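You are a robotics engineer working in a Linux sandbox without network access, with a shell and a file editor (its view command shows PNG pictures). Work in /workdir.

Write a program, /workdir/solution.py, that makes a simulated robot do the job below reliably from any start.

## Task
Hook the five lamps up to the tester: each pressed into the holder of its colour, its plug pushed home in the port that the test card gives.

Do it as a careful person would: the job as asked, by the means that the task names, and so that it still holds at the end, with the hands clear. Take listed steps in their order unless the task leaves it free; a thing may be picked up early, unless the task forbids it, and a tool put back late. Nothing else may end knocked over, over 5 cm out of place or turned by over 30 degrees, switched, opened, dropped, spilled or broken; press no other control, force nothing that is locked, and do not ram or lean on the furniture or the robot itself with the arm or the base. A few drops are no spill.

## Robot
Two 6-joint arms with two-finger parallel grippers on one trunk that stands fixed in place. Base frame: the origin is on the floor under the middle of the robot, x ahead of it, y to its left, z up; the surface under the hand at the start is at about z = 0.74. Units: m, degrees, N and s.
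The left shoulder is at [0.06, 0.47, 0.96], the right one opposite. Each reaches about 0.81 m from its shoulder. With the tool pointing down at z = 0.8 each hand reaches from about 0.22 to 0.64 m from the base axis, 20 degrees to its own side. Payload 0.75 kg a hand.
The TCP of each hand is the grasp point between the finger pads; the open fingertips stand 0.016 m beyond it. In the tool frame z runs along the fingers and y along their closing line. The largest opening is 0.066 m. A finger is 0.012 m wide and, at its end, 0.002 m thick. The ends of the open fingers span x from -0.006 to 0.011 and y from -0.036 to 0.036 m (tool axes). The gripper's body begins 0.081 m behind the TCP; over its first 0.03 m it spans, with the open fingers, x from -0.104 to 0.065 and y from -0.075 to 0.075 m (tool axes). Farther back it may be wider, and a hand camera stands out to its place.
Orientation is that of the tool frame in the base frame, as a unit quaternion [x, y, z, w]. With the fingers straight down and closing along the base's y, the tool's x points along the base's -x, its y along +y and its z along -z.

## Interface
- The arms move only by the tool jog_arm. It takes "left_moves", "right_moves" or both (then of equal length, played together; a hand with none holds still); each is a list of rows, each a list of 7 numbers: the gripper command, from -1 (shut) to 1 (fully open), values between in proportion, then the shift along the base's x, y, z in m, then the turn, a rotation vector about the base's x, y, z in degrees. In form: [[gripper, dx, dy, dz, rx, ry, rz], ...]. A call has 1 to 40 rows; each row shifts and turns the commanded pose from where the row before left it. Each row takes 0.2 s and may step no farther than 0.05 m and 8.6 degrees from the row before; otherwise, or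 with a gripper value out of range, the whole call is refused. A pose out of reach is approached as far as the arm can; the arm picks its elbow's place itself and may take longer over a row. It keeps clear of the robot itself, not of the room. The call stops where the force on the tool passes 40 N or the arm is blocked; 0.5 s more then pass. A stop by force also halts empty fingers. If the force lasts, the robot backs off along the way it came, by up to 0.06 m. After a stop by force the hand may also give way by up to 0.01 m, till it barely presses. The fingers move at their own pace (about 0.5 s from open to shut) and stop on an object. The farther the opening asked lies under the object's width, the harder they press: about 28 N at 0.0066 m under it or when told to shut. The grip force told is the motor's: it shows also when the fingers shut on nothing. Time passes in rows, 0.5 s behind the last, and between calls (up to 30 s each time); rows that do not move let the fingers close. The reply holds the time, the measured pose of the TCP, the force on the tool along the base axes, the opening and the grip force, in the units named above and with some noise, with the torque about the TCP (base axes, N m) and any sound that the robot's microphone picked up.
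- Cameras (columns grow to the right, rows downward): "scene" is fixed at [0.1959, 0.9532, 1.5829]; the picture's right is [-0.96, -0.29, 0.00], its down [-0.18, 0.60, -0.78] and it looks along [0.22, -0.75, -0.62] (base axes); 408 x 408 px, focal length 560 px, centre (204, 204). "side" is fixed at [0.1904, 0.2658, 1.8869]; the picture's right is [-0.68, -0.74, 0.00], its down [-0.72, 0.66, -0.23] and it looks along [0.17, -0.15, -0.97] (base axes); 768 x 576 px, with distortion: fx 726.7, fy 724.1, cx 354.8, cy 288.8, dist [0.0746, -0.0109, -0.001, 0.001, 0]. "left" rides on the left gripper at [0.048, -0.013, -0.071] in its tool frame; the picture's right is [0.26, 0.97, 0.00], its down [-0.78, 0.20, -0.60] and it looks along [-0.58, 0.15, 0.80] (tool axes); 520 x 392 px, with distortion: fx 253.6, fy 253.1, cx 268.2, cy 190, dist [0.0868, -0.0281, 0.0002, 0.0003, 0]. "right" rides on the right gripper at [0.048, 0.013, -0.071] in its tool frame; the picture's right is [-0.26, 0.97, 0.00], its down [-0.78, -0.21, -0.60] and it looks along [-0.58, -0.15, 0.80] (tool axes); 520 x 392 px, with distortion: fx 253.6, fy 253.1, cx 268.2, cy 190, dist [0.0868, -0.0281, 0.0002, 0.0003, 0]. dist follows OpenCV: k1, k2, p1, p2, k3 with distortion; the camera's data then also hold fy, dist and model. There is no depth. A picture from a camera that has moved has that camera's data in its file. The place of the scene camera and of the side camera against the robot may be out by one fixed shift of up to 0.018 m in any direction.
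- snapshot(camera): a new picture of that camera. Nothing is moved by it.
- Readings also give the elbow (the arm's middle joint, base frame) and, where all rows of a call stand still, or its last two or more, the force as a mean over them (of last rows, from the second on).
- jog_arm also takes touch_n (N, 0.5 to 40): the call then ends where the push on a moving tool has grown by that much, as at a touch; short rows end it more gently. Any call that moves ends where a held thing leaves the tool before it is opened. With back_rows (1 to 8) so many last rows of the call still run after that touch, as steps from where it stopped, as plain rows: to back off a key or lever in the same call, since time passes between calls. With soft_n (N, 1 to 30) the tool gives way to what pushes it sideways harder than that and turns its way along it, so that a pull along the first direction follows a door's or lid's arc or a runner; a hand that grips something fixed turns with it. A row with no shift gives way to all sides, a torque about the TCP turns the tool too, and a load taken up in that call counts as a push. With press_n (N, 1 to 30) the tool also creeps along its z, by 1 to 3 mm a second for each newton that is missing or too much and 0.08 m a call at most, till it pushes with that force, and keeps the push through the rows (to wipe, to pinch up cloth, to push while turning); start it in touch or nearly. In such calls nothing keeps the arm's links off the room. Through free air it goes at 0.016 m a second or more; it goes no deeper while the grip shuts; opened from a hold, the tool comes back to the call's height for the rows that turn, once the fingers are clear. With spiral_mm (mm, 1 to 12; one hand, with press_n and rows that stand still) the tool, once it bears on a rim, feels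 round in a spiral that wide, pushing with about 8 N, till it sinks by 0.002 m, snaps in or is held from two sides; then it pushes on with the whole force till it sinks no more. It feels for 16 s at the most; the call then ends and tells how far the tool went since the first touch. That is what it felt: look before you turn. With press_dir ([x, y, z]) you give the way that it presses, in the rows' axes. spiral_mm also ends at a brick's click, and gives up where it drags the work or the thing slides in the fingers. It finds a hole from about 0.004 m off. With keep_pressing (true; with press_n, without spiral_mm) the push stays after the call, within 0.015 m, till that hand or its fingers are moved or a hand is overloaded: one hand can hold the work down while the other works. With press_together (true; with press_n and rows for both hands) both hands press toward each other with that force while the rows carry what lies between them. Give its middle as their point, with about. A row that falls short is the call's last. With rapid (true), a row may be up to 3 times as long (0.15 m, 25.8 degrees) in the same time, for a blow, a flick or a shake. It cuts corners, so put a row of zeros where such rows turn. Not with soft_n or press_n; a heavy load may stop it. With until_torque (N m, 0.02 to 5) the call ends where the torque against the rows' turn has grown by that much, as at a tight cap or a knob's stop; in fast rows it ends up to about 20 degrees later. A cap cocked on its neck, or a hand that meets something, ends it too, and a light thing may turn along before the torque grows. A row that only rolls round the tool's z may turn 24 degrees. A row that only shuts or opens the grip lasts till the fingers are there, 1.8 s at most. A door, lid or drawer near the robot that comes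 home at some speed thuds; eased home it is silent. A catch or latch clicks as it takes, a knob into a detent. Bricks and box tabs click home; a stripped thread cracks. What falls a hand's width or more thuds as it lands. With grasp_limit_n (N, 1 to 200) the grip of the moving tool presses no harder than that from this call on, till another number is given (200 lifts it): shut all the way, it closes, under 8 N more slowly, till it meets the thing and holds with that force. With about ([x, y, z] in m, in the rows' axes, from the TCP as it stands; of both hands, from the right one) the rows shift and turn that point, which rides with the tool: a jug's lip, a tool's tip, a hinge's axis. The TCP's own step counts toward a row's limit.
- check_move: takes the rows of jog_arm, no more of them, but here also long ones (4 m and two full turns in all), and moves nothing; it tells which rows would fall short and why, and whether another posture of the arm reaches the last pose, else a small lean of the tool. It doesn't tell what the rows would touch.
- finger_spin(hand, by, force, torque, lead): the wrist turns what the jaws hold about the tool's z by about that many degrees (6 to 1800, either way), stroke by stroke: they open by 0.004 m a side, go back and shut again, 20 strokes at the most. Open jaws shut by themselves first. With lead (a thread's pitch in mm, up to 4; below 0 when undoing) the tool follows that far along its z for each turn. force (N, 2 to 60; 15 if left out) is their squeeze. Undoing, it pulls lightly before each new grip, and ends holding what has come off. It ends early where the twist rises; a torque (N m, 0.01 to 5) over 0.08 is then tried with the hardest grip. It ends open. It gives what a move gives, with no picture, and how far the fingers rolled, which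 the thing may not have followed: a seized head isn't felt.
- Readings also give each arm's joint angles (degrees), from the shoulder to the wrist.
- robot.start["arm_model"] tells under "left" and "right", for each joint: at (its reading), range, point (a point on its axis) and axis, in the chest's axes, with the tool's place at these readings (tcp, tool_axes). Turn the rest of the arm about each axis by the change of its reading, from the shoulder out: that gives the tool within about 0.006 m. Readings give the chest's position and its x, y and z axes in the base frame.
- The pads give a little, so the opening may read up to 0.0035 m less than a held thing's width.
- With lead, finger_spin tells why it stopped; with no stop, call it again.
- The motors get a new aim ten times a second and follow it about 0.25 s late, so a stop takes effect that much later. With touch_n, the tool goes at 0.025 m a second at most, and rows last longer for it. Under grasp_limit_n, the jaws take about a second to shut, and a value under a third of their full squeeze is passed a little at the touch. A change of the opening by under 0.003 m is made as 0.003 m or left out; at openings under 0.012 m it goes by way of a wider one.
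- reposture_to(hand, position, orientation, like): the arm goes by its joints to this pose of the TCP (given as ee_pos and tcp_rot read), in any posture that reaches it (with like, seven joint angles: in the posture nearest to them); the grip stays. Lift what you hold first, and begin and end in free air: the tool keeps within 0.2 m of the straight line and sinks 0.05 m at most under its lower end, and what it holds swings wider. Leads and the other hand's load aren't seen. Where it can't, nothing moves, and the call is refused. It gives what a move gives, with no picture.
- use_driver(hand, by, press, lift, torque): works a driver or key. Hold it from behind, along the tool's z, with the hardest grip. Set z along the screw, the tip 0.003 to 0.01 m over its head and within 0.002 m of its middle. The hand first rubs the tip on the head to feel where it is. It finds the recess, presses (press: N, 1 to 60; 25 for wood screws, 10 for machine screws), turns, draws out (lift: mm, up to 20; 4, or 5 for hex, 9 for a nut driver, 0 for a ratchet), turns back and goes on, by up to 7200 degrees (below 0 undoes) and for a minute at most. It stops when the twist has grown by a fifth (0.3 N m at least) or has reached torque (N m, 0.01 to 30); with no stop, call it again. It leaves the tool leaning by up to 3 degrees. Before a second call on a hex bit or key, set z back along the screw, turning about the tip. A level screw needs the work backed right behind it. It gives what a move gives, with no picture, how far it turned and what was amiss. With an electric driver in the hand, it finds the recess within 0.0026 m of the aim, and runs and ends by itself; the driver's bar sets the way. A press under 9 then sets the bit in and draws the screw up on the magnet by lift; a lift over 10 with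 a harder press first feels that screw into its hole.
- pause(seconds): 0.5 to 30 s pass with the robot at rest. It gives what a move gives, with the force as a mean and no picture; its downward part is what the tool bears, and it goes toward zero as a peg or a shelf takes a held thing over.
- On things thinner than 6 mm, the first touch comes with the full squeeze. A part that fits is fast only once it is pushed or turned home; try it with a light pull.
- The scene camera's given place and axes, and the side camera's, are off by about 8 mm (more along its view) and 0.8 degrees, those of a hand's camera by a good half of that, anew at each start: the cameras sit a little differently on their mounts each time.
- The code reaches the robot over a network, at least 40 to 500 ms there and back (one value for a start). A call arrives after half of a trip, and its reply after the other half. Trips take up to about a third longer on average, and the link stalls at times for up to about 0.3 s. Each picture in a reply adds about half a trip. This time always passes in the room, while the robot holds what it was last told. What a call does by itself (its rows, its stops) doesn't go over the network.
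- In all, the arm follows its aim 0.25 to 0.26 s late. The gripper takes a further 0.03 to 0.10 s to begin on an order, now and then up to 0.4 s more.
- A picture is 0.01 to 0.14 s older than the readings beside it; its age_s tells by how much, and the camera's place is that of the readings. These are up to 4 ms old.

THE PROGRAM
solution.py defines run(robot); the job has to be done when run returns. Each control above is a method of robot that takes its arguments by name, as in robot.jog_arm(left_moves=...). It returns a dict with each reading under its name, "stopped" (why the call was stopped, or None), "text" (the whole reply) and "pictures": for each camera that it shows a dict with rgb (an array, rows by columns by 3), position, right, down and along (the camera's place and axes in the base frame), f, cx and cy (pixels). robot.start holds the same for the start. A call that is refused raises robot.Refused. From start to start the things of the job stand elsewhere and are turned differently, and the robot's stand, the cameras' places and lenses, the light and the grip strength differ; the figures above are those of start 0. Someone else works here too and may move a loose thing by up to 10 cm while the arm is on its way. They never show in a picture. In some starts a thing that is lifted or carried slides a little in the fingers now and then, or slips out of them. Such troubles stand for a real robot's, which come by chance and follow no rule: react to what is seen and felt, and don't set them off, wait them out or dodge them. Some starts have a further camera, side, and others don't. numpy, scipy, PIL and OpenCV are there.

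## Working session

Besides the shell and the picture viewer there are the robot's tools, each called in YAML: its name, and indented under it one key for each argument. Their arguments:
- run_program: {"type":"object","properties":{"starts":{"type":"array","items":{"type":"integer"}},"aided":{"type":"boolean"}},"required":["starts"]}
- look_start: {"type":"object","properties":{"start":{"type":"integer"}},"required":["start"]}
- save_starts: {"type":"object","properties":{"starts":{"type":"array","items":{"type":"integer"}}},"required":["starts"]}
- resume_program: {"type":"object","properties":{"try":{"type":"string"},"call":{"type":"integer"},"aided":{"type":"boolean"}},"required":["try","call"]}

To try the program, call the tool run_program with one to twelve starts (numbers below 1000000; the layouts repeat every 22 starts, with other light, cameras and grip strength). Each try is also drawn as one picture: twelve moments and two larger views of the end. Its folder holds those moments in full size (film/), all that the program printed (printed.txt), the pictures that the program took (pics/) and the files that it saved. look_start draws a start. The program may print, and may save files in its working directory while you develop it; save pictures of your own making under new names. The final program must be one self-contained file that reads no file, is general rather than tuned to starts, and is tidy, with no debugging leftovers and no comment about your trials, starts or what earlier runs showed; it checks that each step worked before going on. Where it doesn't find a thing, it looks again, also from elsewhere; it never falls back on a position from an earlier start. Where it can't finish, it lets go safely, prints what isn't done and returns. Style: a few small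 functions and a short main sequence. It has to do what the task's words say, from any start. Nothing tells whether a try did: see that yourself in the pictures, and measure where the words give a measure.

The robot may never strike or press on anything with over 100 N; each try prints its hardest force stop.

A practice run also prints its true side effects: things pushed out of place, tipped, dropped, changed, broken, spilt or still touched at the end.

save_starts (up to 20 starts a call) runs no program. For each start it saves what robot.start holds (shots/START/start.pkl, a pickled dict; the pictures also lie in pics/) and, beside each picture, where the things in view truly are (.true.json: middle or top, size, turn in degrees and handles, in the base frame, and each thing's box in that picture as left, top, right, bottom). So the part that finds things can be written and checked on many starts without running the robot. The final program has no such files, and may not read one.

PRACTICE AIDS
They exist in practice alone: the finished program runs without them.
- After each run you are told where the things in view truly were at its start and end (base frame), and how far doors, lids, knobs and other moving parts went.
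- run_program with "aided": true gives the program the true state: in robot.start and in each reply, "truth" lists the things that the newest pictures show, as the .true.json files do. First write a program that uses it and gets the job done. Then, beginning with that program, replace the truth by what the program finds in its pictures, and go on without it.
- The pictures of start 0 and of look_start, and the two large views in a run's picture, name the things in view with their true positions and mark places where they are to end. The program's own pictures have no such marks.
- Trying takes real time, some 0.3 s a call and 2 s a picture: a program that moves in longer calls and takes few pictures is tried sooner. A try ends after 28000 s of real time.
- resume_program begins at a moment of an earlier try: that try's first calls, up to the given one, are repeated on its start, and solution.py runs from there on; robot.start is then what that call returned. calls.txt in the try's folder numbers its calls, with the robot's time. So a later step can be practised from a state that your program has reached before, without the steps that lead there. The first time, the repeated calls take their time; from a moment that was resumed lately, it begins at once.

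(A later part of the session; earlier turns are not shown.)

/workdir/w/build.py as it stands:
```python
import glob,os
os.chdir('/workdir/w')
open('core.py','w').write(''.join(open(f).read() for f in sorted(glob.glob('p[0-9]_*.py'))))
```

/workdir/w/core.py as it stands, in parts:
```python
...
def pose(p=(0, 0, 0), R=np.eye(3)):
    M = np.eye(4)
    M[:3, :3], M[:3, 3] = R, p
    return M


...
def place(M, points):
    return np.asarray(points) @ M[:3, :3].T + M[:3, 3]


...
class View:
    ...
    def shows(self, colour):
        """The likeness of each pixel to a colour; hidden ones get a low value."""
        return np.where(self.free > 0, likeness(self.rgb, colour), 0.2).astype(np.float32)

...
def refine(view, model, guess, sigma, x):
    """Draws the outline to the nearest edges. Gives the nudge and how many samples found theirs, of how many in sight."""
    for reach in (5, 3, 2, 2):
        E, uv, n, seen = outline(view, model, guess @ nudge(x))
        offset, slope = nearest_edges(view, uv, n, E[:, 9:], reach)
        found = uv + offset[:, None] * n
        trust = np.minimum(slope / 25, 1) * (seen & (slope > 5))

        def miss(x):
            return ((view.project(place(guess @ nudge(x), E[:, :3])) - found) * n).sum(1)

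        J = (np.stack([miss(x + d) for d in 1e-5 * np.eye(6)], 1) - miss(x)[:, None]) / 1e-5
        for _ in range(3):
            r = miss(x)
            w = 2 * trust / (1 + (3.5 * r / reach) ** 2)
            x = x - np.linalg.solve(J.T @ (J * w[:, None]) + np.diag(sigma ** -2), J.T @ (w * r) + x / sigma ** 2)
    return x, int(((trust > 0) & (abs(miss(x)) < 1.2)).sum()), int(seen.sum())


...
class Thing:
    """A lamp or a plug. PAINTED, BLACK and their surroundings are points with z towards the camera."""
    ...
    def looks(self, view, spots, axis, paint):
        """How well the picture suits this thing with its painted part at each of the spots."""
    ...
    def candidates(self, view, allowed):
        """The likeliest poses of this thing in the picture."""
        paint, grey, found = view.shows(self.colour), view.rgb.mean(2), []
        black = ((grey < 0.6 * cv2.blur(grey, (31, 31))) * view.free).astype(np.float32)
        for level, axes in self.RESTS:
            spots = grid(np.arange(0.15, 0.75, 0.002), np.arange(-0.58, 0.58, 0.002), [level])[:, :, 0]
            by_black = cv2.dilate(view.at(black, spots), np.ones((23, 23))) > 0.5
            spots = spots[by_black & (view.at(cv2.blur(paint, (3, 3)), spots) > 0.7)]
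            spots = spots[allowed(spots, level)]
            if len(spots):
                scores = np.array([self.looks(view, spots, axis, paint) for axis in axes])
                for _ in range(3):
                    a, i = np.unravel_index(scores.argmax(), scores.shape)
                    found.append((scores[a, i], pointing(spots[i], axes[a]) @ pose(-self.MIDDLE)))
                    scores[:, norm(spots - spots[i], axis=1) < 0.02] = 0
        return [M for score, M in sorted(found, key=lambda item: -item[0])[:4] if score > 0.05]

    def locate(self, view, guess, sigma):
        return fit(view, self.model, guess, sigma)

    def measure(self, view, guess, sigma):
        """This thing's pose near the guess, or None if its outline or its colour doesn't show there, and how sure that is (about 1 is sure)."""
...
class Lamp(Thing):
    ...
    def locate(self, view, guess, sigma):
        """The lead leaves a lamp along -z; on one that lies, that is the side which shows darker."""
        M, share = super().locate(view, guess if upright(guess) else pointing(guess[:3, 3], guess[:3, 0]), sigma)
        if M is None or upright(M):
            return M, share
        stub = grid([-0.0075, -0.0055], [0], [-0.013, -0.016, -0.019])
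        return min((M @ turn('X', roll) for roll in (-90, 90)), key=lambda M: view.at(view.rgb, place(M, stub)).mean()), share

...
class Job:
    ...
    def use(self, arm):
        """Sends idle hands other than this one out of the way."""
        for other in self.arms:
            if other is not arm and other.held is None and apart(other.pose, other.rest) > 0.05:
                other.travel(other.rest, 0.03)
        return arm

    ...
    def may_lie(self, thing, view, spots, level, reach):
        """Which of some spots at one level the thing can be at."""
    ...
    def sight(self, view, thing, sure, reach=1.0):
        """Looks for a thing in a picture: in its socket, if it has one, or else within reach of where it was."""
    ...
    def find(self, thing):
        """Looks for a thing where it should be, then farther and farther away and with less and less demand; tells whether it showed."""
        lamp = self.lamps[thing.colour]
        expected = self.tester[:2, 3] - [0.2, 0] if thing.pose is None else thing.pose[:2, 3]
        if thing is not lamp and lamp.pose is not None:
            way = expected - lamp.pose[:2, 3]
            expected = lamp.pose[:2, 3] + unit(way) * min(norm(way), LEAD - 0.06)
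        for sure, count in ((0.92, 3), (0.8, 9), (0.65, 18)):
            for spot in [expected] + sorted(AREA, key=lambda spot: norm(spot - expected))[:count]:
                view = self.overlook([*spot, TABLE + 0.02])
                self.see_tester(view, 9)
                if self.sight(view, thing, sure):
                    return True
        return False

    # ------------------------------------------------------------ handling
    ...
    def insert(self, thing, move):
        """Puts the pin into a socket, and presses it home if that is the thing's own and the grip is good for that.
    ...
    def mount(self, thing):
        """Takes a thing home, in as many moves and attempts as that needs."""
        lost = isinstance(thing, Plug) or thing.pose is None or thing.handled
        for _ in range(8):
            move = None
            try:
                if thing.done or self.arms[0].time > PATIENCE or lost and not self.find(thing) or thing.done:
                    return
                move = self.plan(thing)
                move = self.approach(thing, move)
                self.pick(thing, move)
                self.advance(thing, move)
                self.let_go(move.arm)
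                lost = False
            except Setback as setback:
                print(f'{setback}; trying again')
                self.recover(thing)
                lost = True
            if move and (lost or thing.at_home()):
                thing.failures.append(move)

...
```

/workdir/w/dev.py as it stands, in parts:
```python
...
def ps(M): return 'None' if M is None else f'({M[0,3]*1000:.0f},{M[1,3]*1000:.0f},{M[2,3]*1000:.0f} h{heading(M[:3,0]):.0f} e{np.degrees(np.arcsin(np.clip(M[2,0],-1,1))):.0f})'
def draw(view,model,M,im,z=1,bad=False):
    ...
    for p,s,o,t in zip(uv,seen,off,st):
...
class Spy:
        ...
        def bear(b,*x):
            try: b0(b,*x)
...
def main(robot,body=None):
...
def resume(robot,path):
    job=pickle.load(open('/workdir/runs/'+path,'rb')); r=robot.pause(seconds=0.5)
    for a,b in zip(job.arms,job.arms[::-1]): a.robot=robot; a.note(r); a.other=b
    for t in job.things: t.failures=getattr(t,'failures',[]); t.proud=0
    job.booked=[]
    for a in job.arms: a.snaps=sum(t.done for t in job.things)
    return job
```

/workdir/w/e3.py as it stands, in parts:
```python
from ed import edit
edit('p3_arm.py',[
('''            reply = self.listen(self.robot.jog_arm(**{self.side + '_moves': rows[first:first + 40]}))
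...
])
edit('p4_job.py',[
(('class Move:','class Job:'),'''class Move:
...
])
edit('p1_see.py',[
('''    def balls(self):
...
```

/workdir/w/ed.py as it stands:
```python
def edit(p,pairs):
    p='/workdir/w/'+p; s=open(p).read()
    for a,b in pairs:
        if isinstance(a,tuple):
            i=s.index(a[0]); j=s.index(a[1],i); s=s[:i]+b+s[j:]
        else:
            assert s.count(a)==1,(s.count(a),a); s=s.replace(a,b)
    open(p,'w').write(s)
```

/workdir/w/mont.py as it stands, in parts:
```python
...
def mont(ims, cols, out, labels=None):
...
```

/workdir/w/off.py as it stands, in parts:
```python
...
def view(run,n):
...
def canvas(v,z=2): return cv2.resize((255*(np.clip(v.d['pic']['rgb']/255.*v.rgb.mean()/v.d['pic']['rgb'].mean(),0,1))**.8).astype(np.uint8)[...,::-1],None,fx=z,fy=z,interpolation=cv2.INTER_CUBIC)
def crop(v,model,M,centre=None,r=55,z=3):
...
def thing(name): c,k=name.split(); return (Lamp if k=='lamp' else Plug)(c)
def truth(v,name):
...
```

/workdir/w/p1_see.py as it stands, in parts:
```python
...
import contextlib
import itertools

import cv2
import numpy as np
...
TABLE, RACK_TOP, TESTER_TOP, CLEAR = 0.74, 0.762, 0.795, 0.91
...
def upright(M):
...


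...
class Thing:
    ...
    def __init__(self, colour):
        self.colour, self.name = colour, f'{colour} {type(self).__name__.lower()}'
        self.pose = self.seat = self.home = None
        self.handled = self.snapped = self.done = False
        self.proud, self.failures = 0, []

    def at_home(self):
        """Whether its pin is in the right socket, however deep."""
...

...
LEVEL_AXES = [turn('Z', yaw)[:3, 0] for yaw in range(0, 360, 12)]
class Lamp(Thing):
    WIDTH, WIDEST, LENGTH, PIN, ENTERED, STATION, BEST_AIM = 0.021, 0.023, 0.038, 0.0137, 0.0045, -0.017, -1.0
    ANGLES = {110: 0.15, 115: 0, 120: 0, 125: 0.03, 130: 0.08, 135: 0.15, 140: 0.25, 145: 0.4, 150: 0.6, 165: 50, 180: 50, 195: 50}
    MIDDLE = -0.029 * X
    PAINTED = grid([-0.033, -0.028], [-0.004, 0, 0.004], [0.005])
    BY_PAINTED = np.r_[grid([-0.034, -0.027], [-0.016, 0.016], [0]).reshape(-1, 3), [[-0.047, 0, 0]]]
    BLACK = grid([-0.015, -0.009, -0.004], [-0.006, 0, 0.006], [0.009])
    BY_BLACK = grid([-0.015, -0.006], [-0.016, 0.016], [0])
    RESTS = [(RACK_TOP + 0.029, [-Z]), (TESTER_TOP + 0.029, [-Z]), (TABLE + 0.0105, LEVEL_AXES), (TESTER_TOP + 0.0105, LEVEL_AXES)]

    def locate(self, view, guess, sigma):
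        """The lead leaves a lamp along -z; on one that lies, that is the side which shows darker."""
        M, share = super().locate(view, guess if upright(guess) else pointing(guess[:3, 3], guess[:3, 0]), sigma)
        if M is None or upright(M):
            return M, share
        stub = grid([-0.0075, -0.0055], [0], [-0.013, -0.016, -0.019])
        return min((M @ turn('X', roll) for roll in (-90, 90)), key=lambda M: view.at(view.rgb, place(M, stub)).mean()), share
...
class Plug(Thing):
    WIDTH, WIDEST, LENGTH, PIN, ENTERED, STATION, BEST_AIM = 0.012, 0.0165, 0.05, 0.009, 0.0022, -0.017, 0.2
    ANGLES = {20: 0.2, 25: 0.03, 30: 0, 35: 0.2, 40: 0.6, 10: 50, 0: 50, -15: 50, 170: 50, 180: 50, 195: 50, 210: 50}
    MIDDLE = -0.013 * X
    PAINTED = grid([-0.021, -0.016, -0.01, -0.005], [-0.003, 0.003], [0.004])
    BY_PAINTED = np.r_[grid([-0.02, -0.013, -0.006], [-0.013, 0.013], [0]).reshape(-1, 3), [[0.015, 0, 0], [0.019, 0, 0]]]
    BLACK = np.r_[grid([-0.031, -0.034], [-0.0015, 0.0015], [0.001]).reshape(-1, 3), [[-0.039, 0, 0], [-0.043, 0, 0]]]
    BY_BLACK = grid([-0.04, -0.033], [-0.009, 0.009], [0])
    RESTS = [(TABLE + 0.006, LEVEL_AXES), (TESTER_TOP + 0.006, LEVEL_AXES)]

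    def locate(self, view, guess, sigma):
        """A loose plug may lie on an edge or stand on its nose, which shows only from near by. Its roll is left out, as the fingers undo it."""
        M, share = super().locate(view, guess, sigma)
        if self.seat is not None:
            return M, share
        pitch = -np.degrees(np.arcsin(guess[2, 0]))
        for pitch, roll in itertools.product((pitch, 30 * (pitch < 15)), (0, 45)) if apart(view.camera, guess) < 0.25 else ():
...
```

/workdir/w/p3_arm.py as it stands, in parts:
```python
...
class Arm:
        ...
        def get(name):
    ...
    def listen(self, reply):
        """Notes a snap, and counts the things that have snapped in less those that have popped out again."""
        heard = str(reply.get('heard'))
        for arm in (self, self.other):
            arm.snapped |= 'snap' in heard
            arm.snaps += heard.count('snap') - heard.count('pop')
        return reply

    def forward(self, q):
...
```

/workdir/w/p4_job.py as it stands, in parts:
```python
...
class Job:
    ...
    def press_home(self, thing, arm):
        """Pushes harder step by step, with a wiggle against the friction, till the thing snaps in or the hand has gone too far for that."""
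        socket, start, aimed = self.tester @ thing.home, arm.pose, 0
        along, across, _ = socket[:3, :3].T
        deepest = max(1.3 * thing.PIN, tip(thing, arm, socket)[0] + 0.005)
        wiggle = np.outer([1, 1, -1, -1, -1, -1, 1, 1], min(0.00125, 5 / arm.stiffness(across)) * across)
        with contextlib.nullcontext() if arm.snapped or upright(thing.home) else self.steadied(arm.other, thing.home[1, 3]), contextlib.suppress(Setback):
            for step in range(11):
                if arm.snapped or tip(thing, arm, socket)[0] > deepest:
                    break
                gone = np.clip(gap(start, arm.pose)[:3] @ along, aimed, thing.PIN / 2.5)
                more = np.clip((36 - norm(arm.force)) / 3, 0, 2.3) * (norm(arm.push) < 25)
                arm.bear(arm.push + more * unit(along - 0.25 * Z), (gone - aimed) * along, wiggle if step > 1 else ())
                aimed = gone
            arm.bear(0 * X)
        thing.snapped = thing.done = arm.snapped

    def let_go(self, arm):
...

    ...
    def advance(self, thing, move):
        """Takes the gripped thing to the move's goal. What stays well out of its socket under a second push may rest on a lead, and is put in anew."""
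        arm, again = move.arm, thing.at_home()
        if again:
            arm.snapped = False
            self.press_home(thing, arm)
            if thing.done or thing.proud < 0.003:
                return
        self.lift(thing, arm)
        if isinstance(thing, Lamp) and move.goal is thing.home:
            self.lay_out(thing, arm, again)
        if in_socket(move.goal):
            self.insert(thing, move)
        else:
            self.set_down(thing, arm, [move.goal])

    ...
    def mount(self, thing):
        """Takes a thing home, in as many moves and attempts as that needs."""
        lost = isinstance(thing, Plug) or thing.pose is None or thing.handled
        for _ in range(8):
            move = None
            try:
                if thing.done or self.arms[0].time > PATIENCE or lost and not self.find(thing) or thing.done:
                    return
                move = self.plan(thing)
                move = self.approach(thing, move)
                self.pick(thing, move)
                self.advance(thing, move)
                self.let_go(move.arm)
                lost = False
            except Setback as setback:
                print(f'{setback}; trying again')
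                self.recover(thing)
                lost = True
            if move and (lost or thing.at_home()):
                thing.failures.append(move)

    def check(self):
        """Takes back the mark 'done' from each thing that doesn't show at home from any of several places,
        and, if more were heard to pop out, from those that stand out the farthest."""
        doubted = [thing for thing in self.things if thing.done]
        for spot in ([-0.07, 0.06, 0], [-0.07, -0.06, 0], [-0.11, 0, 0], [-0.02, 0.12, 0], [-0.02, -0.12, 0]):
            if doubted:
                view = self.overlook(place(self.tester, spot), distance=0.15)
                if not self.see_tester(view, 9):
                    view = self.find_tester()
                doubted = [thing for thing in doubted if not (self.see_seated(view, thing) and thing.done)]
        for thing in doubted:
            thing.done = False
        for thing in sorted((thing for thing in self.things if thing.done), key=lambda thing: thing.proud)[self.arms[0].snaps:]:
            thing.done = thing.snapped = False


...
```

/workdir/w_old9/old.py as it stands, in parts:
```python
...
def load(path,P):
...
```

```bash
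cd /workdir && rm -rf w_old14 && mkdir w_old14 && cp w/p?_*.py w/dev.py w_old14/ && cd w && python3 - <<'EOF'
from ed import edit
edit('p3_arm.py',[('''        """Notes a snap, and counts the things that have snapped in less those that have popped out again."""
        heard = str(reply.get('heard'))
        for arm in (self, self.other):
            arm.snapped |= 'snap' in heard
            arm.snaps += heard.count('snap') - heard.count('pop')
        return reply
''','''        """Notes whether the last click was a snap, and counts the things that have snapped in less those that have popped out again."""
        for click, arm in itertools.product(re.findall('snap|pop', str(reply.get('heard'))), (self, self.other)):
            arm.snapped = click == 'snap'
            arm.snaps += 1 if arm.snapped else -1
        return reply
''')])
edit('p1_see.py',[('import itertools\n','import itertools\nimport re\n'),
("self.handled = self.snapped = self.done = False","self.handled = self.snapped = self.suspect = self.done = False"),
("RESTS = [(RACK_TOP + 0.029, [-Z]), (TESTER_TOP + 0.029, [-Z]), (TABLE + 0.0105, LEVEL_AXES), (TESTER_TOP + 0.0105, LEVEL_AXES)]",
 "RESTS = [(top + 0.029, [-Z]) for top in (RACK_TOP, TESTER_TOP)] + [(top + 0.0105, LEVEL_AXES) for top in (TABLE, RACK_TOP, TESTER_TOP)]"),
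("RESTS = [(TABLE + 0.006, LEVEL_AXES), (TESTER_TOP + 0.006, LEVEL_AXES)]","RESTS = [(top + 0.006, LEVEL_AXES) for top in (TABLE, RACK_TOP, TESTER_TOP)]")])
edit('p4_job.py',[('''                aimed = gone
            arm.bear(0 * X)
''','''                aimed = gone
            arm.bear(0 * X, 0.005 * upright(thing.home) * along)
'''),
('''        """Takes the gripped thing to the move's goal. What stays well out of its socket under a second push may rest on a lead, and is put in anew."""
        arm, again = move.arm, thing.at_home()
        if again:
            arm.snapped = False
            self.press_home(thing, arm)
            if thing.done or thing.proud < 0.003:
                return
''','''        """Takes the gripped thing to the move's goal. What stays well out of its socket under a second push may rest on a lead,
        and is put in anew. What was only suspected of having popped out, and doesn't snap again, has been home all along."""
        arm, again, suspect = move.arm, thing.at_home(), thing.suspect
        arm.snapped = thing.suspect = False
        if again:
            self.press_home(thing, arm)
            if thing.done or thing.proud < 0.003:
                arm.snapped |= suspect
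                return
'''),
('''                self.let_go(move.arm)
                lost = False
''','''                self.let_go(move.arm)
                thing.snapped = thing.done = thing.at_home() and move.arm.snapped
                lost = False
'''),
('''        for thing in sorted((thing for thing in self.things if thing.done), key=lambda thing: thing.proud)[self.arms[0].snaps:]:
            thing.done = thing.snapped = False
''','''        for thing in sorted((thing for thing in self.things if thing.done), key=lambda thing: thing.proud - 0.002 * len(thing.failures))[self.arms[0].snaps:]:
            thing.done, thing.snapped, thing.suspect = False, False, True
''')])
EOF
cd .. && python3 w/build.py && python3 w/lint.py; R=runs/054_start11414; grep -v "fit " $R/log.txt | awk '$1>=369 && $1<=400' | cut -c1-170; cat w/off.py; cat w/t49.py
```

```text
finger_model unused {'eye'}
read_digits unused {'middle'}
unknown attrs set()
never used set()
1438 lines, longest 190
 369   759 mount =========== white lamp
 369   759  plan -> left cost 1.89 angle 135 skew 0 rolls -20,0 goal (0,0,2 h0 e-90)
 372   771   #74 look left [426. 316. 852.] [ 41.  14. 132. -83.  38. 134.]
 372   771  approach -> left cost 1.91 angle 135 skew 0 rolls -30,0 goal (0,0,2 h0 e-90)
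 374   778   land -> off [0.7 -0.4 0.4 -0.6 -0.8 0.2] z803 w6.0 k2.4 (-48.4 4N) (4.6 4N) (0.4 5N)
 375   778   #75 look left [460. 333. 803.] [ 35.  25. 122. -78.  37. 133.]
 376   780   land -> off [-0.1 0.3 0.5 0.1 -0.1 -0.1] z783 w1.8 k2.4 (-20.6 5N) (0.5 6N)
 377   781  pick -> opening 0.0196 off [0.4 0.0 0.6 -0.0 0.0 0.0]
 379   790      > heard: thud | stopped in row 9 (left hand): the held thing left the tool; the commanded pose is now the measured one
 379   790   !! SETBACK the left arm was stopped
 379   790  PRINT the left arm was stopped; trying again
 379   790  recover 
 381   793  find white lamp
 383   796   #76 look left [389. 312. 938.] [ 28.  -0. 115.  -4.  56.  30.]
 385   800   #77 look left [415. 303. 931.] [ 27.   6. 109.  -5.  57.  29.]
 387   805   #78 look left [305. 300. 933.] [ 39. -10. 128.  -8.  55.  44.]
 389   811   #79 look left [413. 448. 930.] [  4.  -1. 118.  -0.  54.   4.]
 391   814   #80 look left [390. 320. 929.] [ 27.   0. 116.  -6.  54.  30.]
 393   819   #81 look left [422. 302. 929.] [ 27.   7. 108.  -6.  57.  30.]
 395   824   #82 look left [305. 297. 933.] [ 40. -10. 127.  -8.  55.  44.]
 397   829   #83 look left [411. 448. 929.] [  4.  -2. 119.   0.  54.   3.]
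 399   834   #84 look left [541. 304. 926.] [21. 27. 78. -4. 66. 22.]
"""offline helpers"""
import sys,glob,pickle,re,time; sys.path.insert(0,'/workdir/w')
import core,dev
from core import *
from dev import mm,ps,draw
from mont import mont
def view(run,n):
    d=pickle.load(open(f'/workdir/runs/{run}/looks/{n:03d}.pkl','rb')); v=View(d['pic'],d['camera'])
    for side,hull in itertools.product((-1,1),FINGER_HULLS): v.hide(place(d['tool'],(hull+[0,d['opening']/2,0])*[1,side,1]))
    v.expose(); v.d=d; v.run,v.n=run,n
    return v
def canvas(v,z=2): return cv2.resize((255*(np.clip(v.d['pic']['rgb']/255.*v.rgb.mean()/v.d['pic']['rgb'].mean(),0,1))**.8).astype(np.uint8)[...,::-1],None,fx=z,fy=z,interpolation=cv2.INTER_CUBIC)
def crop(v,model,M,centre=None,r=55,z=3):
    im=canvas(v,z); 
    if M is not None and model: draw(v,model,M,im,z)
    c=(v.project(M[:3,3] if centre is None else centre)*z).astype(int); im=cv2.copyMakeBorder(im,*[r*z]*4,0); c=np.clip(c,0,[520*z,392*z])
    return im[c[1]:c[1]+2*r*z,c[0]:c[0]+2*r*z]
def fits(run): return pickle.load(open(f'/workdir/runs/{run}/fits.pkl','rb'))
def thing(name): c,k=name.split(); return (Lamp if k=='lamp' else Plug)(c)
def truth(v,name):
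    c,k=name.split(); return v.d['truth'].get(c+(' plate lamp' if k=='lamp' else ' lamp plug'))
def true_tester(v):
    T=v.d['truth'].get('lamp tester'); return T and pose([*T['centre'][:2],TESTER_TOP])@turn('Z',(T['yaw']+180)%180-90)
def runs(p): return sorted(d.split('/')[-1] for d in glob.glob('/workdir/runs/'+p))
import sys,cv2; sys.path.insert(0,'/workdir/w')
from mont import mont
L=[a.split(':') for a in sys.argv[3:]]; sc=float(sys.argv[1])/2
mont([cv2.resize(cv2.imread(f'/workdir/runs/{r}/looks/{int(n):03d}.jpg'),None,fx=sc,fy=sc,interpolation=cv2.INTER_AREA) for r,n in L],int(sys.argv[2]),'/workdir/w/m2.png',[r[-7:]+':'+n for r,n in L])
```

```bash
cd /workdir && cat > w/t60.py <<'EOF'
from off import *
run='054_start11414'
job=pickle.load(open(f'/workdir/runs/{run}/state_369.pkl','rb'))
ims=[];names=[]
for n in (76,77,78,80,84,85):
    v=view(run,n); t=job.lamps['white']; t.handled=True; t.pose=pose([0.46,0.33,TABLE]); t.seat=None
    t0=time.time(); ok=job.sight(v,t,0.3)
    M,mer=t.measure(v,t.pose,[4,4,5,4,4,8]) if ok else (None,0)
    print(n,ok,ps(t.pose),round(mer,2),truth(v,'white lamp') and truth(v,'white lamp')['centre'],round(time.time()-t0,1))
    im=canvas(v,1)
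    if ok: draw(v,t.model,t.pose,im,1)
    ims.append(im); names.append(str(n))
mont(ims,3,'/workdir/w/m2.png',names)
EOF
cd w && python3 t60.py
```

```text
76 False (460,330,740 h0 e0) 0 [0.499, 0.386, 0.771] 1.6
77 False (460,330,740 h0 e0) 0 [0.499, 0.386, 0.771] 1.5
78 False (460,330,740 h0 e0) 0 [0.499, 0.386, 0.771] 1.9
80 False (460,330,740 h0 e0) 0 [0.499, 0.386, 0.771] 1.6
84 False (460,330,740 h0 e0) 0 [0.499, 0.386, 0.771] 1.2
85 True (534,374,776 h-61 e13) 0.91 [0.499, 0.386, 0.771] 1.4
```

View /workdir/w/m2.png

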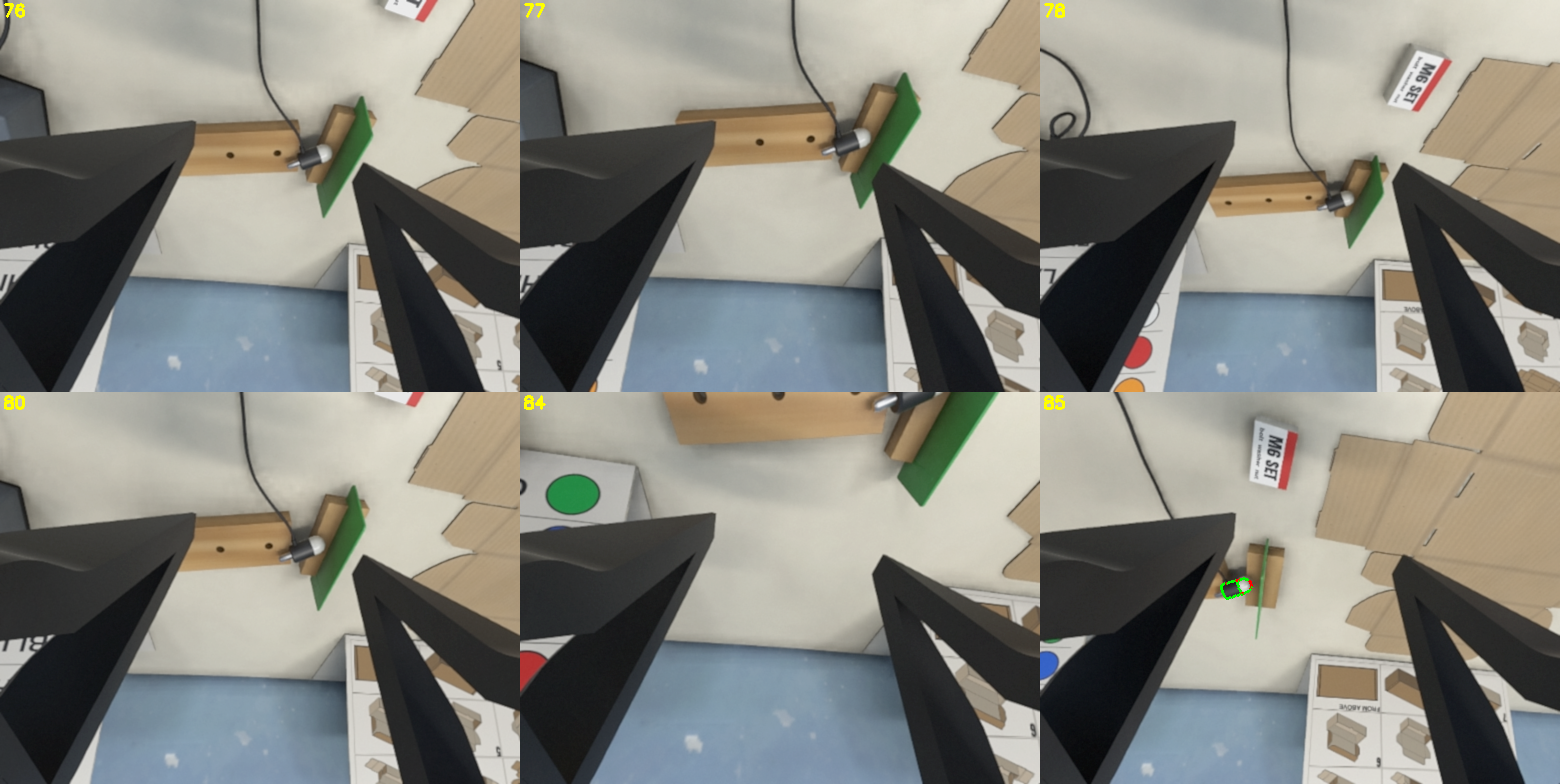

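```bash
cd /workdir && cat > w/t61.py <<'EOF'
from off import *
run='054_start11414'
job=pickle.load(open(f'/workdir/runs/{run}/state_369.pkl','rb'))
ims=[];names=[]
for n in (76,77,78,80):
    v=view(run,n); t=job.lamps['white']; t.handled=True; t.pose=pose([0.46,0.33,TABLE]); t.seat=None
    G=t.candidates(v,lambda s,l: job.may_lie(t,v,s,l,1.0))
    print(n,len(G))
    for g in G:
        sc=t.looks(v,place(g,[t.MIDDLE]),g[:3,0],v.shows('white'))[0]
        M,share=t.locate(v,g,[4,4,5,4,4,8])
        print('  ',ps(g),round(sc,2),ps(M),round(share,2),t.measure(v,g,[4,4,5,4,4,8])[1])
        ims.append(crop(v,t.model,g if M is None else M,r=40,z=3)); names.append(str(n))
if ims: mont(ims,4,'/workdir/w/m2.png',names)
EOF
cd w && python3 t61.py
```

```text
76 4
   (445,404,772 h0 e0) 0.75 None 0.34 0
   (459,420,750 h0 e0) 0.72 None 0.28 0
   (443,410,750 h48 e0) 0.67 None 0.42 0
   (435,402,772 h48 e0) 0.64 None 0.42 0
77 4
   (448,412,772 h12 e0) 0.79 None 0.29 0
   (454,422,750 h12 e0) 0.78 None 0.24 0
   (437,410,750 h72 e0) 0.71 None 0.39 0
   (429,400,772 h72 e0) 0.61 None 0.29 0
78 4
   (411,396,772 h72 e0) 0.72 (409,402,789 h85 e-3) 0.55 0
   (427,406,750 h72 e0) 0.72 None 0.42 0
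   (439,410,750 h0 e0) 0.68 None 0.47 0
   (425,400,772 h0 e0) 0.65 None 0.44 0
80 4
   (435,402,772 h48 e0) 0.69 None 0.37 0
   (443,412,750 h48 e0) 0.69 None 0.42 0
   (459,420,750 h0 e0) 0.69 None 0.35 0
   (445,404,772 h0 e0) 0.65 None 0.29 0
```

```bash
cd /workdir && cat > w/t61.py <<'EOF'
from off import *
import inspect,textwrap
src=textwrap.dedent(inspect.getsource(Thing.candidates)).replace('range(3)','range(8)').replace('[:4]','[:24]')
exec(src,core.__dict__); Thing.candidates=core.candidates
run='054_start11414'
job=pickle.load(open(f'/workdir/runs/{run}/state_369.pkl','rb'))
for n in (76,77,78,80,85):
    v=view(run,n); t=job.lamps['white']; t.handled=True; t.pose=pose([0.46,0.33,TABLE]); t.seat=None
    G=t.candidates(v,lambda s,l: job.may_lie(t,v,s,l,1.0))
    print(n,len(G))
    for i,g in enumerate(G):
        sc=t.looks(v,place(g,[t.MIDDLE]),g[:3,0],v.shows('white'))[0]
        M,share=t.locate(v,g,[4,4,5,4,4,8])
        if M is not None: print('  ',i,ps(g),round(sc,2),ps(M),round(share,2),round(t.measure(v,g,[4,4,5,4,4,8])[1],2))
EOF
cd w && python3 t61.py
```

```text
76 23
   11 (456,422,762 h0 e-90) 0.46 (450,414,758 h63 e-78) 0.54 0
   12 (487,355,772 h-84 e0) 0.46 (495,362,768 h-74 e1) 0.56 0.56
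   15 (503,363,750 h-84 e0) 0.41 (505,367,771 h-53 e8) 0.93 0.94
77 23
   9 (485,355,772 h-84 e0) 0.52 (500,364,775 h-58 e12) 0.85 0.86
   13 (567,432,750 h72 e0) 0.4 (571,435,758 h40 e2) 0.54 0
   15 (499,363,750 h-84 e0) 0.37 (503,367,770 h-57 e12) 0.84 0.85
   16 (529,412,772 h108 e0) 0.37 (520,414,770 h87 e-3) 0.47 0
78 24
   0 (411,396,772 h72 e0) 0.72 (409,402,789 h85 e-3) 0.55 0
   4 (466,346,750 h24 e0) 0.59 (469,346,752 h21 e-5) 0.5 0.61
   8 (498,370,762 h0 e-90) 0.56 (491,373,760 h-59 e-69) 0.56 0
   9 (480,426,762 h0 e-90) 0.54 (457,421,748 h59 e-81) 0.48 0
   11 (323,415,750 h84 e0) 0.52 (323,416,745 h91 e-4) 0.5 0.58
   12 (460,424,762 h0 e-90) 0.48 (452,418,755 h68 e-81) 0.5 0
   22 (469,342,750 h72 e0) 0.43 (471,336,751 h55 e1) 0.5 0.54
   23 (310,374,762 h0 e-90) 0.3 (304,377,758 h-49 e-83) 0.53 0.61
80 24
   9 (487,357,772 h-84 e0) 0.48 (494,363,770 h-76 e3) 0.57 0.58
   11 (458,424,762 h0 e-90) 0.47 (451,415,758 h62 e-78) 0.52 0
   17 (503,365,750 h-84 e0) 0.39 (505,368,771 h-53 e8) 0.92 0.93
   19 (522,378,762 h0 e-90) 0.27 (499,378,764 h-112 e-74) 0.61 0
85 22
   0 (531,370,772 h-72 e0) 0.78 (534,374,776 h-61 e13) 0.75 0.92
   1 (561,371,750 h-60 e0) 0.77 (554,370,760 h-62 e10) 0.73 0.92
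   2 (521,375,772 h-144 e0) 0.77 (521,374,770 h-144 e-3) 0.56 0.8
   4 (536,374,762 h0 e-90) 0.54 (523,376,755 h-96 e-80) 0.55 0
   8 (458,419,750 h-120 e0) 0.39 (457,416,750 h-120 e3) 0.55 0.63
   9 (438,419,772 h-120 e0) 0.38 (439,415,773 h-119 e2) 0.53 0.62
   13 (329,431,772 h96 e0) 0.32 (331,428,766 h92 e3) 0.62 0.62
   14 (337,426,750 h108 e0) 0.3 (335,427,756 h91 e-0) 0.62 0.62
   16 (337,405,772 h-96 e0) 0.29 (341,405,763 h-90 e2) 0.5 0.55
   17 (338,418,762 h0 e-90) 0.27 (335,416,770 h-65 e-86) 0.59 0.66
   20 (552,422,762 h0 e-90) 0.16 (550,410,761 h-131 e-80) 0.54 0.54
```

```bash
cd /workdir/w && python3 - <<'EOF'
from ed import edit
edit('p1_see.py',[
("self.handled = self.snapped = self.suspect = self.done = False","self.elusive = self.handled = self.snapped = self.suspect = self.done = False"),
("RESTS = [(top + 0.029, [-Z]) for top in (RACK_TOP, TESTER_TOP)] + [(top + 0.0105, LEVEL_AXES) for top in (TABLE, RACK_TOP, TESTER_TOP)]","RESTS = [(RACK_TOP + 0.029, [-Z]), (TESTER_TOP + 0.029, [-Z]), (TABLE + 0.0105, LEVEL_AXES), (TESTER_TOP + 0.0105, LEVEL_AXES)]"),
("RESTS = [(top + 0.006, LEVEL_AXES) for top in (TABLE, RACK_TOP, TESTER_TOP)]","RESTS = [(TABLE + 0.006, LEVEL_AXES), (TESTER_TOP + 0.006, LEVEL_AXES)]"),
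('"""The likeliest poses of this thing in the picture."""','"""The likeliest poses of this thing in the picture; more of them if it has been hard to find, as among printed things."""'),
("                for _ in range(3):\n                    a, i = np.unravel_index(scores.argmax()","                for _ in range(8 if self.elusive else 3):\n                    a, i = np.unravel_index(scores.argmax()"),
("-item[0])[:4] if score","-item[0])[:20 if self.elusive else 4] if score")])
edit('p4_job.py',[('''                if self.sight(view, thing, sure):
                    return True
''','''                if self.sight(view, thing, sure):
                    return True
            thing.elusive = True
''')])
edit('dev.py',[("t.failures=getattr(t,'failures',[]); t.proud=0","t.failures=getattr(t,'failures',[]); t.proud=0; t.elusive=getattr(t,'elusive',False); t.suspect=False")])
EOF
cd .. && python3 w/build.py && python3 w/lint.py && cat > solution.py <<'EOF'
import sys; sys.path.insert(0,'/workdir/w')
import dev
from core import *
def body(robot):
    job=dev.resume(robot,'054_start11414/state_369.pkl')
    t=job.lamps['white']; t.handled=True; t.pose=pose([0.46,0.33,TABLE])
    job.mount(t)
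    if t.done: job.mount(job.plugs['white'])
    job.use(None)
def run(robot): dev.main(robot,body)
EOF
```

```text
finger_model unused {'eye'}
read_digits unused {'middle'}
unknown attrs set()
never used set()
1439 lines, longest 190
```

resume_program:
  try: "054_start11414"
  call: 381
  aided: true

```text
start 11414: the program ran to its end; ended at 1651 s after 237 calls; force stops 3, the hardest at 46 N; side effects: none; picture: runs/058_start11414/film.png
truly, at the start (base frame, m): orange lamp lead middle [0.421, 0.161, 0.747]; orange plate lamp middle [0.534, 0.245, 0.774], turned -75.0 degrees; orange lamp plug middle [0.422, 0.006, 0.746], turned -76.0 degrees; red lamp lead middle [0.444, -0.241, 0.747]; red plate lamp middle [0.585, -0.306, 0.774], turned -105.0 degrees; red lamp plug middle [0.406, -0.106, 0.746], turned -112.0 degrees; white lamp lead middle [0.347, 0.3, 0.747]; white plate lamp middle [0.505, 0.351, 0.774], turned -75.0 degrees; white lamp plug middle [0.259, 0.19, 0.746], turned 77.0 degrees; blue lamp lead middle [0.412, -0.307, 0.747]; blue plate lamp middle [0.57, -0.359, 0.774], turned -105.0 degrees; blue lamp plug middle [0.324, -0.197, 0.746], turned 108.0 degrees; green lamp lead middle [0.378, 0.234, 0.747]; green plate lamp middle [0.519, 0.298, 0.774], turned -75.0 degrees; green lamp plug middle [0.34, 0.098, 0.746], turned -67.0 degrees; lamp tester middle [0.517, -0.038, 0.768], turned -94.0 degrees
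truly, at the end (base frame, m): orange lamp lead middle [0.423, 0.072, 0.763]; orange plate lamp middle [0.538, 0.066, 0.807], turned -107.0 degrees; orange lamp plug middle [0.449, -0.012, 0.766], turned -97.0 degrees; red lamp lead middle [0.475, 0.048, 0.785]; red plate lamp middle [0.527, 0.019, 0.807], turned -74.0 degrees; red lamp plug middle [0.47, 0.082, 0.766], turned 133.0 degrees; white lamp lead middle [0.359, 0.299, 0.747]; white plate lamp middle [0.499, 0.382, 0.772], turned -174.0 degrees; white lamp plug middle [0.268, 0.193, 0.746], turned 40.0 degrees; blue lamp lead middle [0.4, -0.013, 0.765]; blue plate lamp middle [0.504, -0.075, 0.807], turned -118.0 degrees; blue lamp plug middle [0.46, 0.035, 0.766], turned -102.0 degrees; green lamp lead middle [0.455, -0.027, 0.789]; green plate lamp middle [0.493, -0.121, 0.807], turned -121.0 degrees; green lamp plug middle [0.437, -0.058, 0.766], turned 77.0 degrees; brown kit mailer right inner wall middle [0.365, 0.508, 0.741], turned to 0.0 degrees (shut 90.0, open 0.0)
truly, parts that move: brown kit mailer right inner wall turns from 90 (shut) to 0 (open) degrees: 0 at the start, 0 to 0 on the way, 0 at the end
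```

```bash
cd /workdir && grep -v "fit " runs/058_start11414/log.txt | grep -v see_held | cut -c1-170 | head -90
```

```text
   1   794 mount =========== white lamp
   1   794  find white lamp
   3   797   #1 look left [387. 326. 938.] [ 26.  -1. 116.  -4.  56.  28.]
   5   802   #2 look left [417. 307. 931.] [ 27.   6. 109.  -5.  56.  29.]
   7   808   #3 look left [304. 296. 933.] [ 40. -10. 127.  -8.  56.  44.]
   9   814   #4 look left [413. 448. 929.] [  4.  -2. 118.  -0.  54.   3.]
  11   818   #5 look left [389. 334. 929.] [ 25.  -1. 117.  -5.  54.  28.]
  13   824   #6 look left [422. 301. 930.] [ 28.   7. 108.  -6.  57.  30.]
  13   824  find -> (502,366,770 h-56 e11) true [0.499, 0.386, 0.771] tilt 98
  13   824  plan -> left cost 7.31 angle 150 skew 0 rolls -80,0 goal (0,0,2 h0 e-90)
  15   842   #7 look left [447. 420. 848.] [ -8.  12. 132.  77.  32.  48.]
  15   842   !! SETBACK the white lamp is not where it was
  15   842  PRINT the white lamp is not where it was; trying again
  15   842  recover 
  15   842  find white lamp
  17   851   #8 look left [428. 371. 925.] [ 16.   4. 112.  -2.  56.  18.]
  19   856   #9 look left [419. 301. 929.] [ 28.   6. 108.  -6.  56.  30.]
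  21   862   #10 look left [424. 444. 931.] [  4.   0. 116.  -1.  54.   5.]
  23   867   #11 look left [535. 305. 929.] [21. 25. 81. -4. 65. 22.]
  25   872   #12 look left [436. 359. 931.] [ 18.   5. 109.  -4.  56.  20.]
  27   876   #13 look left [418. 306. 932.] [ 27.   6. 109.  -6.  57.  30.]
  27   876  find -> (503,365,771 h-57 e12) true [0.499, 0.386, 0.771] tilt 98
  27   876  plan -> left cost 4.80 angle 150 skew 0 rolls -80,0 goal (0,0,2 h0 e-90)
  29   892   #14 look left [444. 423. 847.] [ -9.  12. 133.  78.  33.  45.]
  29   892   !! SETBACK the white lamp is not where it was
  29   892  PRINT the white lamp is not where it was; trying again
  29   892  recover 
  29   892  find white lamp
  31   902   #15 look left [429. 372. 925.] [ 16.   5. 111.  -3.  56.  18.]
  33   906   #16 look left [418. 301. 931.] [ 28.   6. 108.  -6.  57.  30.]
  35   913   #17 look left [424. 444. 927.] [  4.   1. 116.  -1.  54.   5.]
  37   918   #18 look left [535. 304. 929.] [21. 25. 81. -4. 65. 22.]
  39   922   #19 look left [435. 361. 932.] [ 18.   5. 110.  -3.  56.  19.]
  41   928   #20 look left [417. 305. 933.] [ 27.   6. 109.  -6.  56.  30.]
  41   928  find -> (503,366,770 h-57 e12) true [0.499, 0.386, 0.771] tilt 98
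  41   928  plan -> left cost 5.88 angle 150 skew 0 rolls -80,0 goal (0,0,2 h0 e-90)
  43   943   #21 look left [449. 423. 846.] [ -9.  12. 132.  78.  33.  45.]
  43   943   plan -> left cost 5.56 angle 145 skew 0 rolls -80,0 goal (0,0,2 h0 e-90)
  43   943  approach -> left cost 5.56 angle 145 skew 0 rolls -80,0 goal (0,0,2 h0 e-90)
  45   954   land -> off [4.9 -4.7 1.8 0.3 -1.2 -1.2] z802 w6.0 k3.1 (-44.0 5N) (-0.7 12N) (1.8 5N)
  46   954   #22 look left [467. 439. 800.] [-11.  23. 129.  93.  33.  31.]
  47   958      > left hand out of reach, approached as far as the arm can: row 13 (row 13: joint 2 at its end (1 is at the shoulder); short by 0.003 m and 8.0 degrees)
  48   960      > stopped in row 8 (left hand): the force on the tool passed its limit at 40 N (the readings are from after the stop); the commanded pose is now the measu
  48   960   land -> off [9.8 -25.0 -61.0 -50.5 63.6 -11.9] z757 w1.8 k3.6 (-43.2 5N) (-58.3 36N) (-61.0 2N)
  48   960   !! SETBACK the left arm was stopped
  48   960  PRINT the left arm was stopped; trying again
  48   960  recover 
  49   962      > left hand out of reach, approached as far as the arm can: row 5 (row 5: joint 2 at its end (1 is at the shoulder); short by 0.013 m and 0.0 degrees)
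  49   962  find white lamp
  51   969   #23 look left [434. 404. 928.] [ 11.   4. 111.  -2.  57.  11.]
  53   973   #24 look left [421. 448. 931.] [  4.  -0. 117.  -0.  54.   3.]
  55   978   #25 look left [414. 304. 931.] [ 28.   5. 109.  -6.  56.  31.]
  57   984   #26 look left [538. 447. 929.] [ 3. 20. 89.  0. 61.  3.]
  59   988   #27 look left [440. 401. 930.] [ 11.   4. 111.  -2.  55.  13.]
  61   991   #28 look left [418. 447. 931.] [  4.  -1. 117.  -1.  54.   4.]
  63   996   #29 look left [417. 306. 930.] [ 27.   6. 109.  -6.  56.  30.]
  65  1002   #30 look left [536. 445. 930.] [ 3. 20. 88. -1. 62.  4.]
  67  1006   #31 look left [308. 453. 936.] [  5. -22. 138.  -1.  54.   5.]
  69  1013   #32 look left [533. 302. 923.] [21. 26. 81. -4. 65. 22.]
  71  1018   #33 look left [306. 300. 936.] [ 39. -10. 127.  -8.  56.  43.]
  73  1026   #34 look left [417. 153. 926.] [45. 22. 86. -8. 66. 47.]
  75  1032   #35 look left [212. 442. 947.] [  9. -37. 144.   1.  72.   9.]
  77  1042   #36 look left [508. 158. 906.] [ 40.  32.  75. -15.  59.  46.]
  79  1048   #37 look left [437. 391. 932.] [ 13.   4. 111.  -2.  55.  14.]
  81  1051   #38 look left [419. 450. 931.] [  3.  -1. 117.  -0.  54.   4.]
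  83  1056   #39 look left [413. 304. 932.] [ 28.   5. 109.  -6.  57.  30.]
  85  1062   #40 look left [539. 446. 927.] [ 3. 20. 88.  0. 61.  3.]
  87  1066   #41 look left [307. 451. 938.] [  5. -23. 138.  -1.  55.   6.]
  87  1066  find -> (562,366,758 h-45 e5) true [0.499, 0.382, 0.772] tilt 97
  87  1066  plan -> left cost 8.85 angle 180 skew -13 rolls -90,-180 goal (-220,0,-44 h50 e0)
  89  1079   #42 look left [525. 400. 851.] [  4.  24.  99.  16.  46. 128.]
  89  1079   !! SETBACK the white lamp is not where it was
  89  1079  PRINT the white lamp is not where it was; trying again
  89  1079  recover 
  89  1079  find white lamp
  91  1088   #43 look left [493. 368. 921.] [14. 16. 96. -2. 61. 16.]
  93  1092   #44 look left [537. 302. 933.] [21. 25. 79. -4. 66. 22.]
  95  1096   #45 look left [541. 446. 925.] [ 3. 21. 87. -0. 62.  3.]
  97  1100   #46 look left [421. 301. 936.] [ 28.   6. 107.  -6.  58.  30.]
  99  1106   #47 look left [488. 365. 930.] [15. 13. 98. -3. 58. 17.]
 101  1110   #48 look left [539. 303. 930.] [21. 26. 79. -4. 66. 22.]
 103  1114   #49 look left [542. 446. 927.] [ 3. 22. 87. -0. 62.  4.]
 105  1118   #50 look left [420. 303. 935.] [ 28.   6. 108.  -6.  57.  30.]
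 107  1124   #51 look left [419. 448. 931.] [  4.  -1. 117.  -0.  54.   3.]
 109  1129   #52 look left [300. 302. 935.] [ 40. -12. 128.  -8.  56.  44.]
 111  1136   #53 look left [298. 448. 932.] [  6. -24. 139.  -0.  54.   6.]
 113  1144   #54 look left [510. 157. 908.] [ 40.  32.  75. -15.  59.  46.]
 115  1148   #55 look left [423. 146. 926.] [45. 24. 84. -8. 66. 48.]
 117  1152   #56 look left [300. 149. 936.] [ 57.   9. 104. -10.  62.  61.]
 119  1158   #57 look left [484. 365. 933.] [15. 13. 99. -1. 59. 16.]
```

```bash
cd /workdir && cp w/good_051.py solution.py && grep -v "fit " runs/058_start11414/log.txt | grep -v see_held | grep -v " look " | awk '$1>=110' | cut -c1-190 | head -60; grep -A3 "#22 look" runs/058_start11414/log.txt | cut -c1-170; grep -A12 "#21 look" runs/058_start11414/log.txt | cut -c1-170; python3 w/t49.py 1 3 058_start11414:7 058_start11414:21 058_start11414:22 058_start11414:23 058_start11414:25 058_start11414:42
```

```text
 129  1181  find -> (329,375,767 h-47 e-84) true [0.499, 0.382, 0.772] tilt 97
 129  1181  plan -> left cost 4.42 angle 125 skew 0 rolls -40,10 goal (0,0,2 h0 e-90)
 131  1194   !! SETBACK the white lamp is not where it was
 131  1194  PRINT the white lamp is not where it was; trying again
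 131  1194  recover 
 131  1194  find white lamp
 161  1306  find -> (338,424,745 h88 e7) true [0.499, 0.382, 0.772] tilt 97
 161  1306  plan -> left cost 9.32 angle 135 skew -26 rolls 90,60 goal (0,0,2 h0 e-90)
 163  1320   plan -> left cost 9.35 angle 150 skew 0 rolls -70,0 goal (0,0,2 h0 e-90)
 165  1338   plan -> left cost 9.85 angle 150 skew 13 rolls -90,0 goal (0,0,2 h0 e-90)
 165  1338  approach -> left cost 9.85 angle 150 skew 13 rolls -90,0 goal (0,0,2 h0 e-90)
 166  1353   land -> off [-0.5 2.6 -1.5 0.1 0.0 -0.1] z780 w6.0 k1.9 (-64.3 2N) (-1.5 3N)
 168  1356      > stopped in row 8 (left hand): the force on the tool passed its limit at 46 N (the readings are from after the stop); the commanded pose is now the measured one
 168  1356   land -> off [-5.1 3.1 -19.4 0.1 0.4 -0.0] z750 w1.8 k2.0 (-30.6 3N) (-19.4 7N)
 168  1356   !! SETBACK the left arm was stopped
 168  1356  PRINT the left arm was stopped; trying again
 168  1356  recover 
 169  1357  find white lamp
 199  1468  find -> (338,425,756 h90 e2) true [0.499, 0.382, 0.772] tilt 97
 199  1468  plan -> left cost 9.00 angle 135 skew -13 rolls 90,60 goal (0,0,2 h0 e-90)
 201  1484   plan -> left cost 5.71 angle 115 skew 0 rolls 50,40 goal (0,0,2 h0 e-90)
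 203  1504   !! SETBACK the white lamp is not where it was
 203  1504  PRINT the white lamp is not where it was; trying again
 203  1504  recover 
 203  1504  find white lamp
 233  1628  find -> (454,393,747 h-88 e1) true [0.499, 0.382, 0.772] tilt 97
 233  1628  plan -> left cost 8.84 angle 150 skew 0 rolls 90,10 goal (0,0,2 h0 e-90)
 235  1643   !! SETBACK the white lamp is not where it was
 235  1643  PRINT the white lamp is not where it was; trying again
 235  1643  recover 
 237  1651 cpu 559
  46   954   #22 look left [467. 439. 800.] [-11.  23. 129.  93.  33.  31.]
  46   954     fit white lamp 0.84 (504,399,770 h-53 e8) d[-0.8 -2.2 -1.9 0.0 -0.4 -0.1] 
  47   958      > left hand out of reach, approached as far as the arm can: row 13 (row 13: joint 2 at its end (1 is at the shoulder); short by 0.003 m and 8.0 degrees)
  48   960      > stopped in row 8 (left hand): the force on the tool passed its limit at 40 N (the readings are from after the stop); the commanded pose is now the measu
  43   943   #21 look left [449. 423. 846.] [ -9.  12. 132.  78.  33.  45.]
  43   943     fit tester 0.00 (516,-28,797 h-13 e1) FAIL
  43   943     fit tester 0.00 (486,3,713 h-12 e-10) FAIL
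  43   943     fit white lamp 0.29 (538,438,762 h0 e-90) FAIL
  43   943     fit white lamp 0.47 (524,406,762 h0 e-90) FAIL
  43   943     fit white lamp 0.49 (524,454,744 h158 e-0) d[8.1 0.8 -6.7 0.0 0.3 1.9] 
  43   943     fit white lamp 0.56 (498,406,745 h154 e5) d[14.5 5.9 -5.3 -0.0 -5.1 -1.5] 
  43   943     fit white lamp 0.62 (538,460,742 h100 e5) d[9.8 3.9 -8.8 0.1 -4.7 4.4] 
  43   943     fit white lamp 0.49 (501,390,739 h-71 e4) d[-0.1 4.0 -11.0 0.3 -4.1 13.4] 
  43   943     fit white lamp 0.15 (456,342,750 h-12 e0) FAIL
  43   943     fit white lamp 0.14 (421,323,750 h-36 e0) FAIL
  43   943     fit white lamp 0.19 (465,365,750 h60 e0) FAIL
  43   943     fit white lamp 0.29 (427,344,750 h48 e0) FAIL
```

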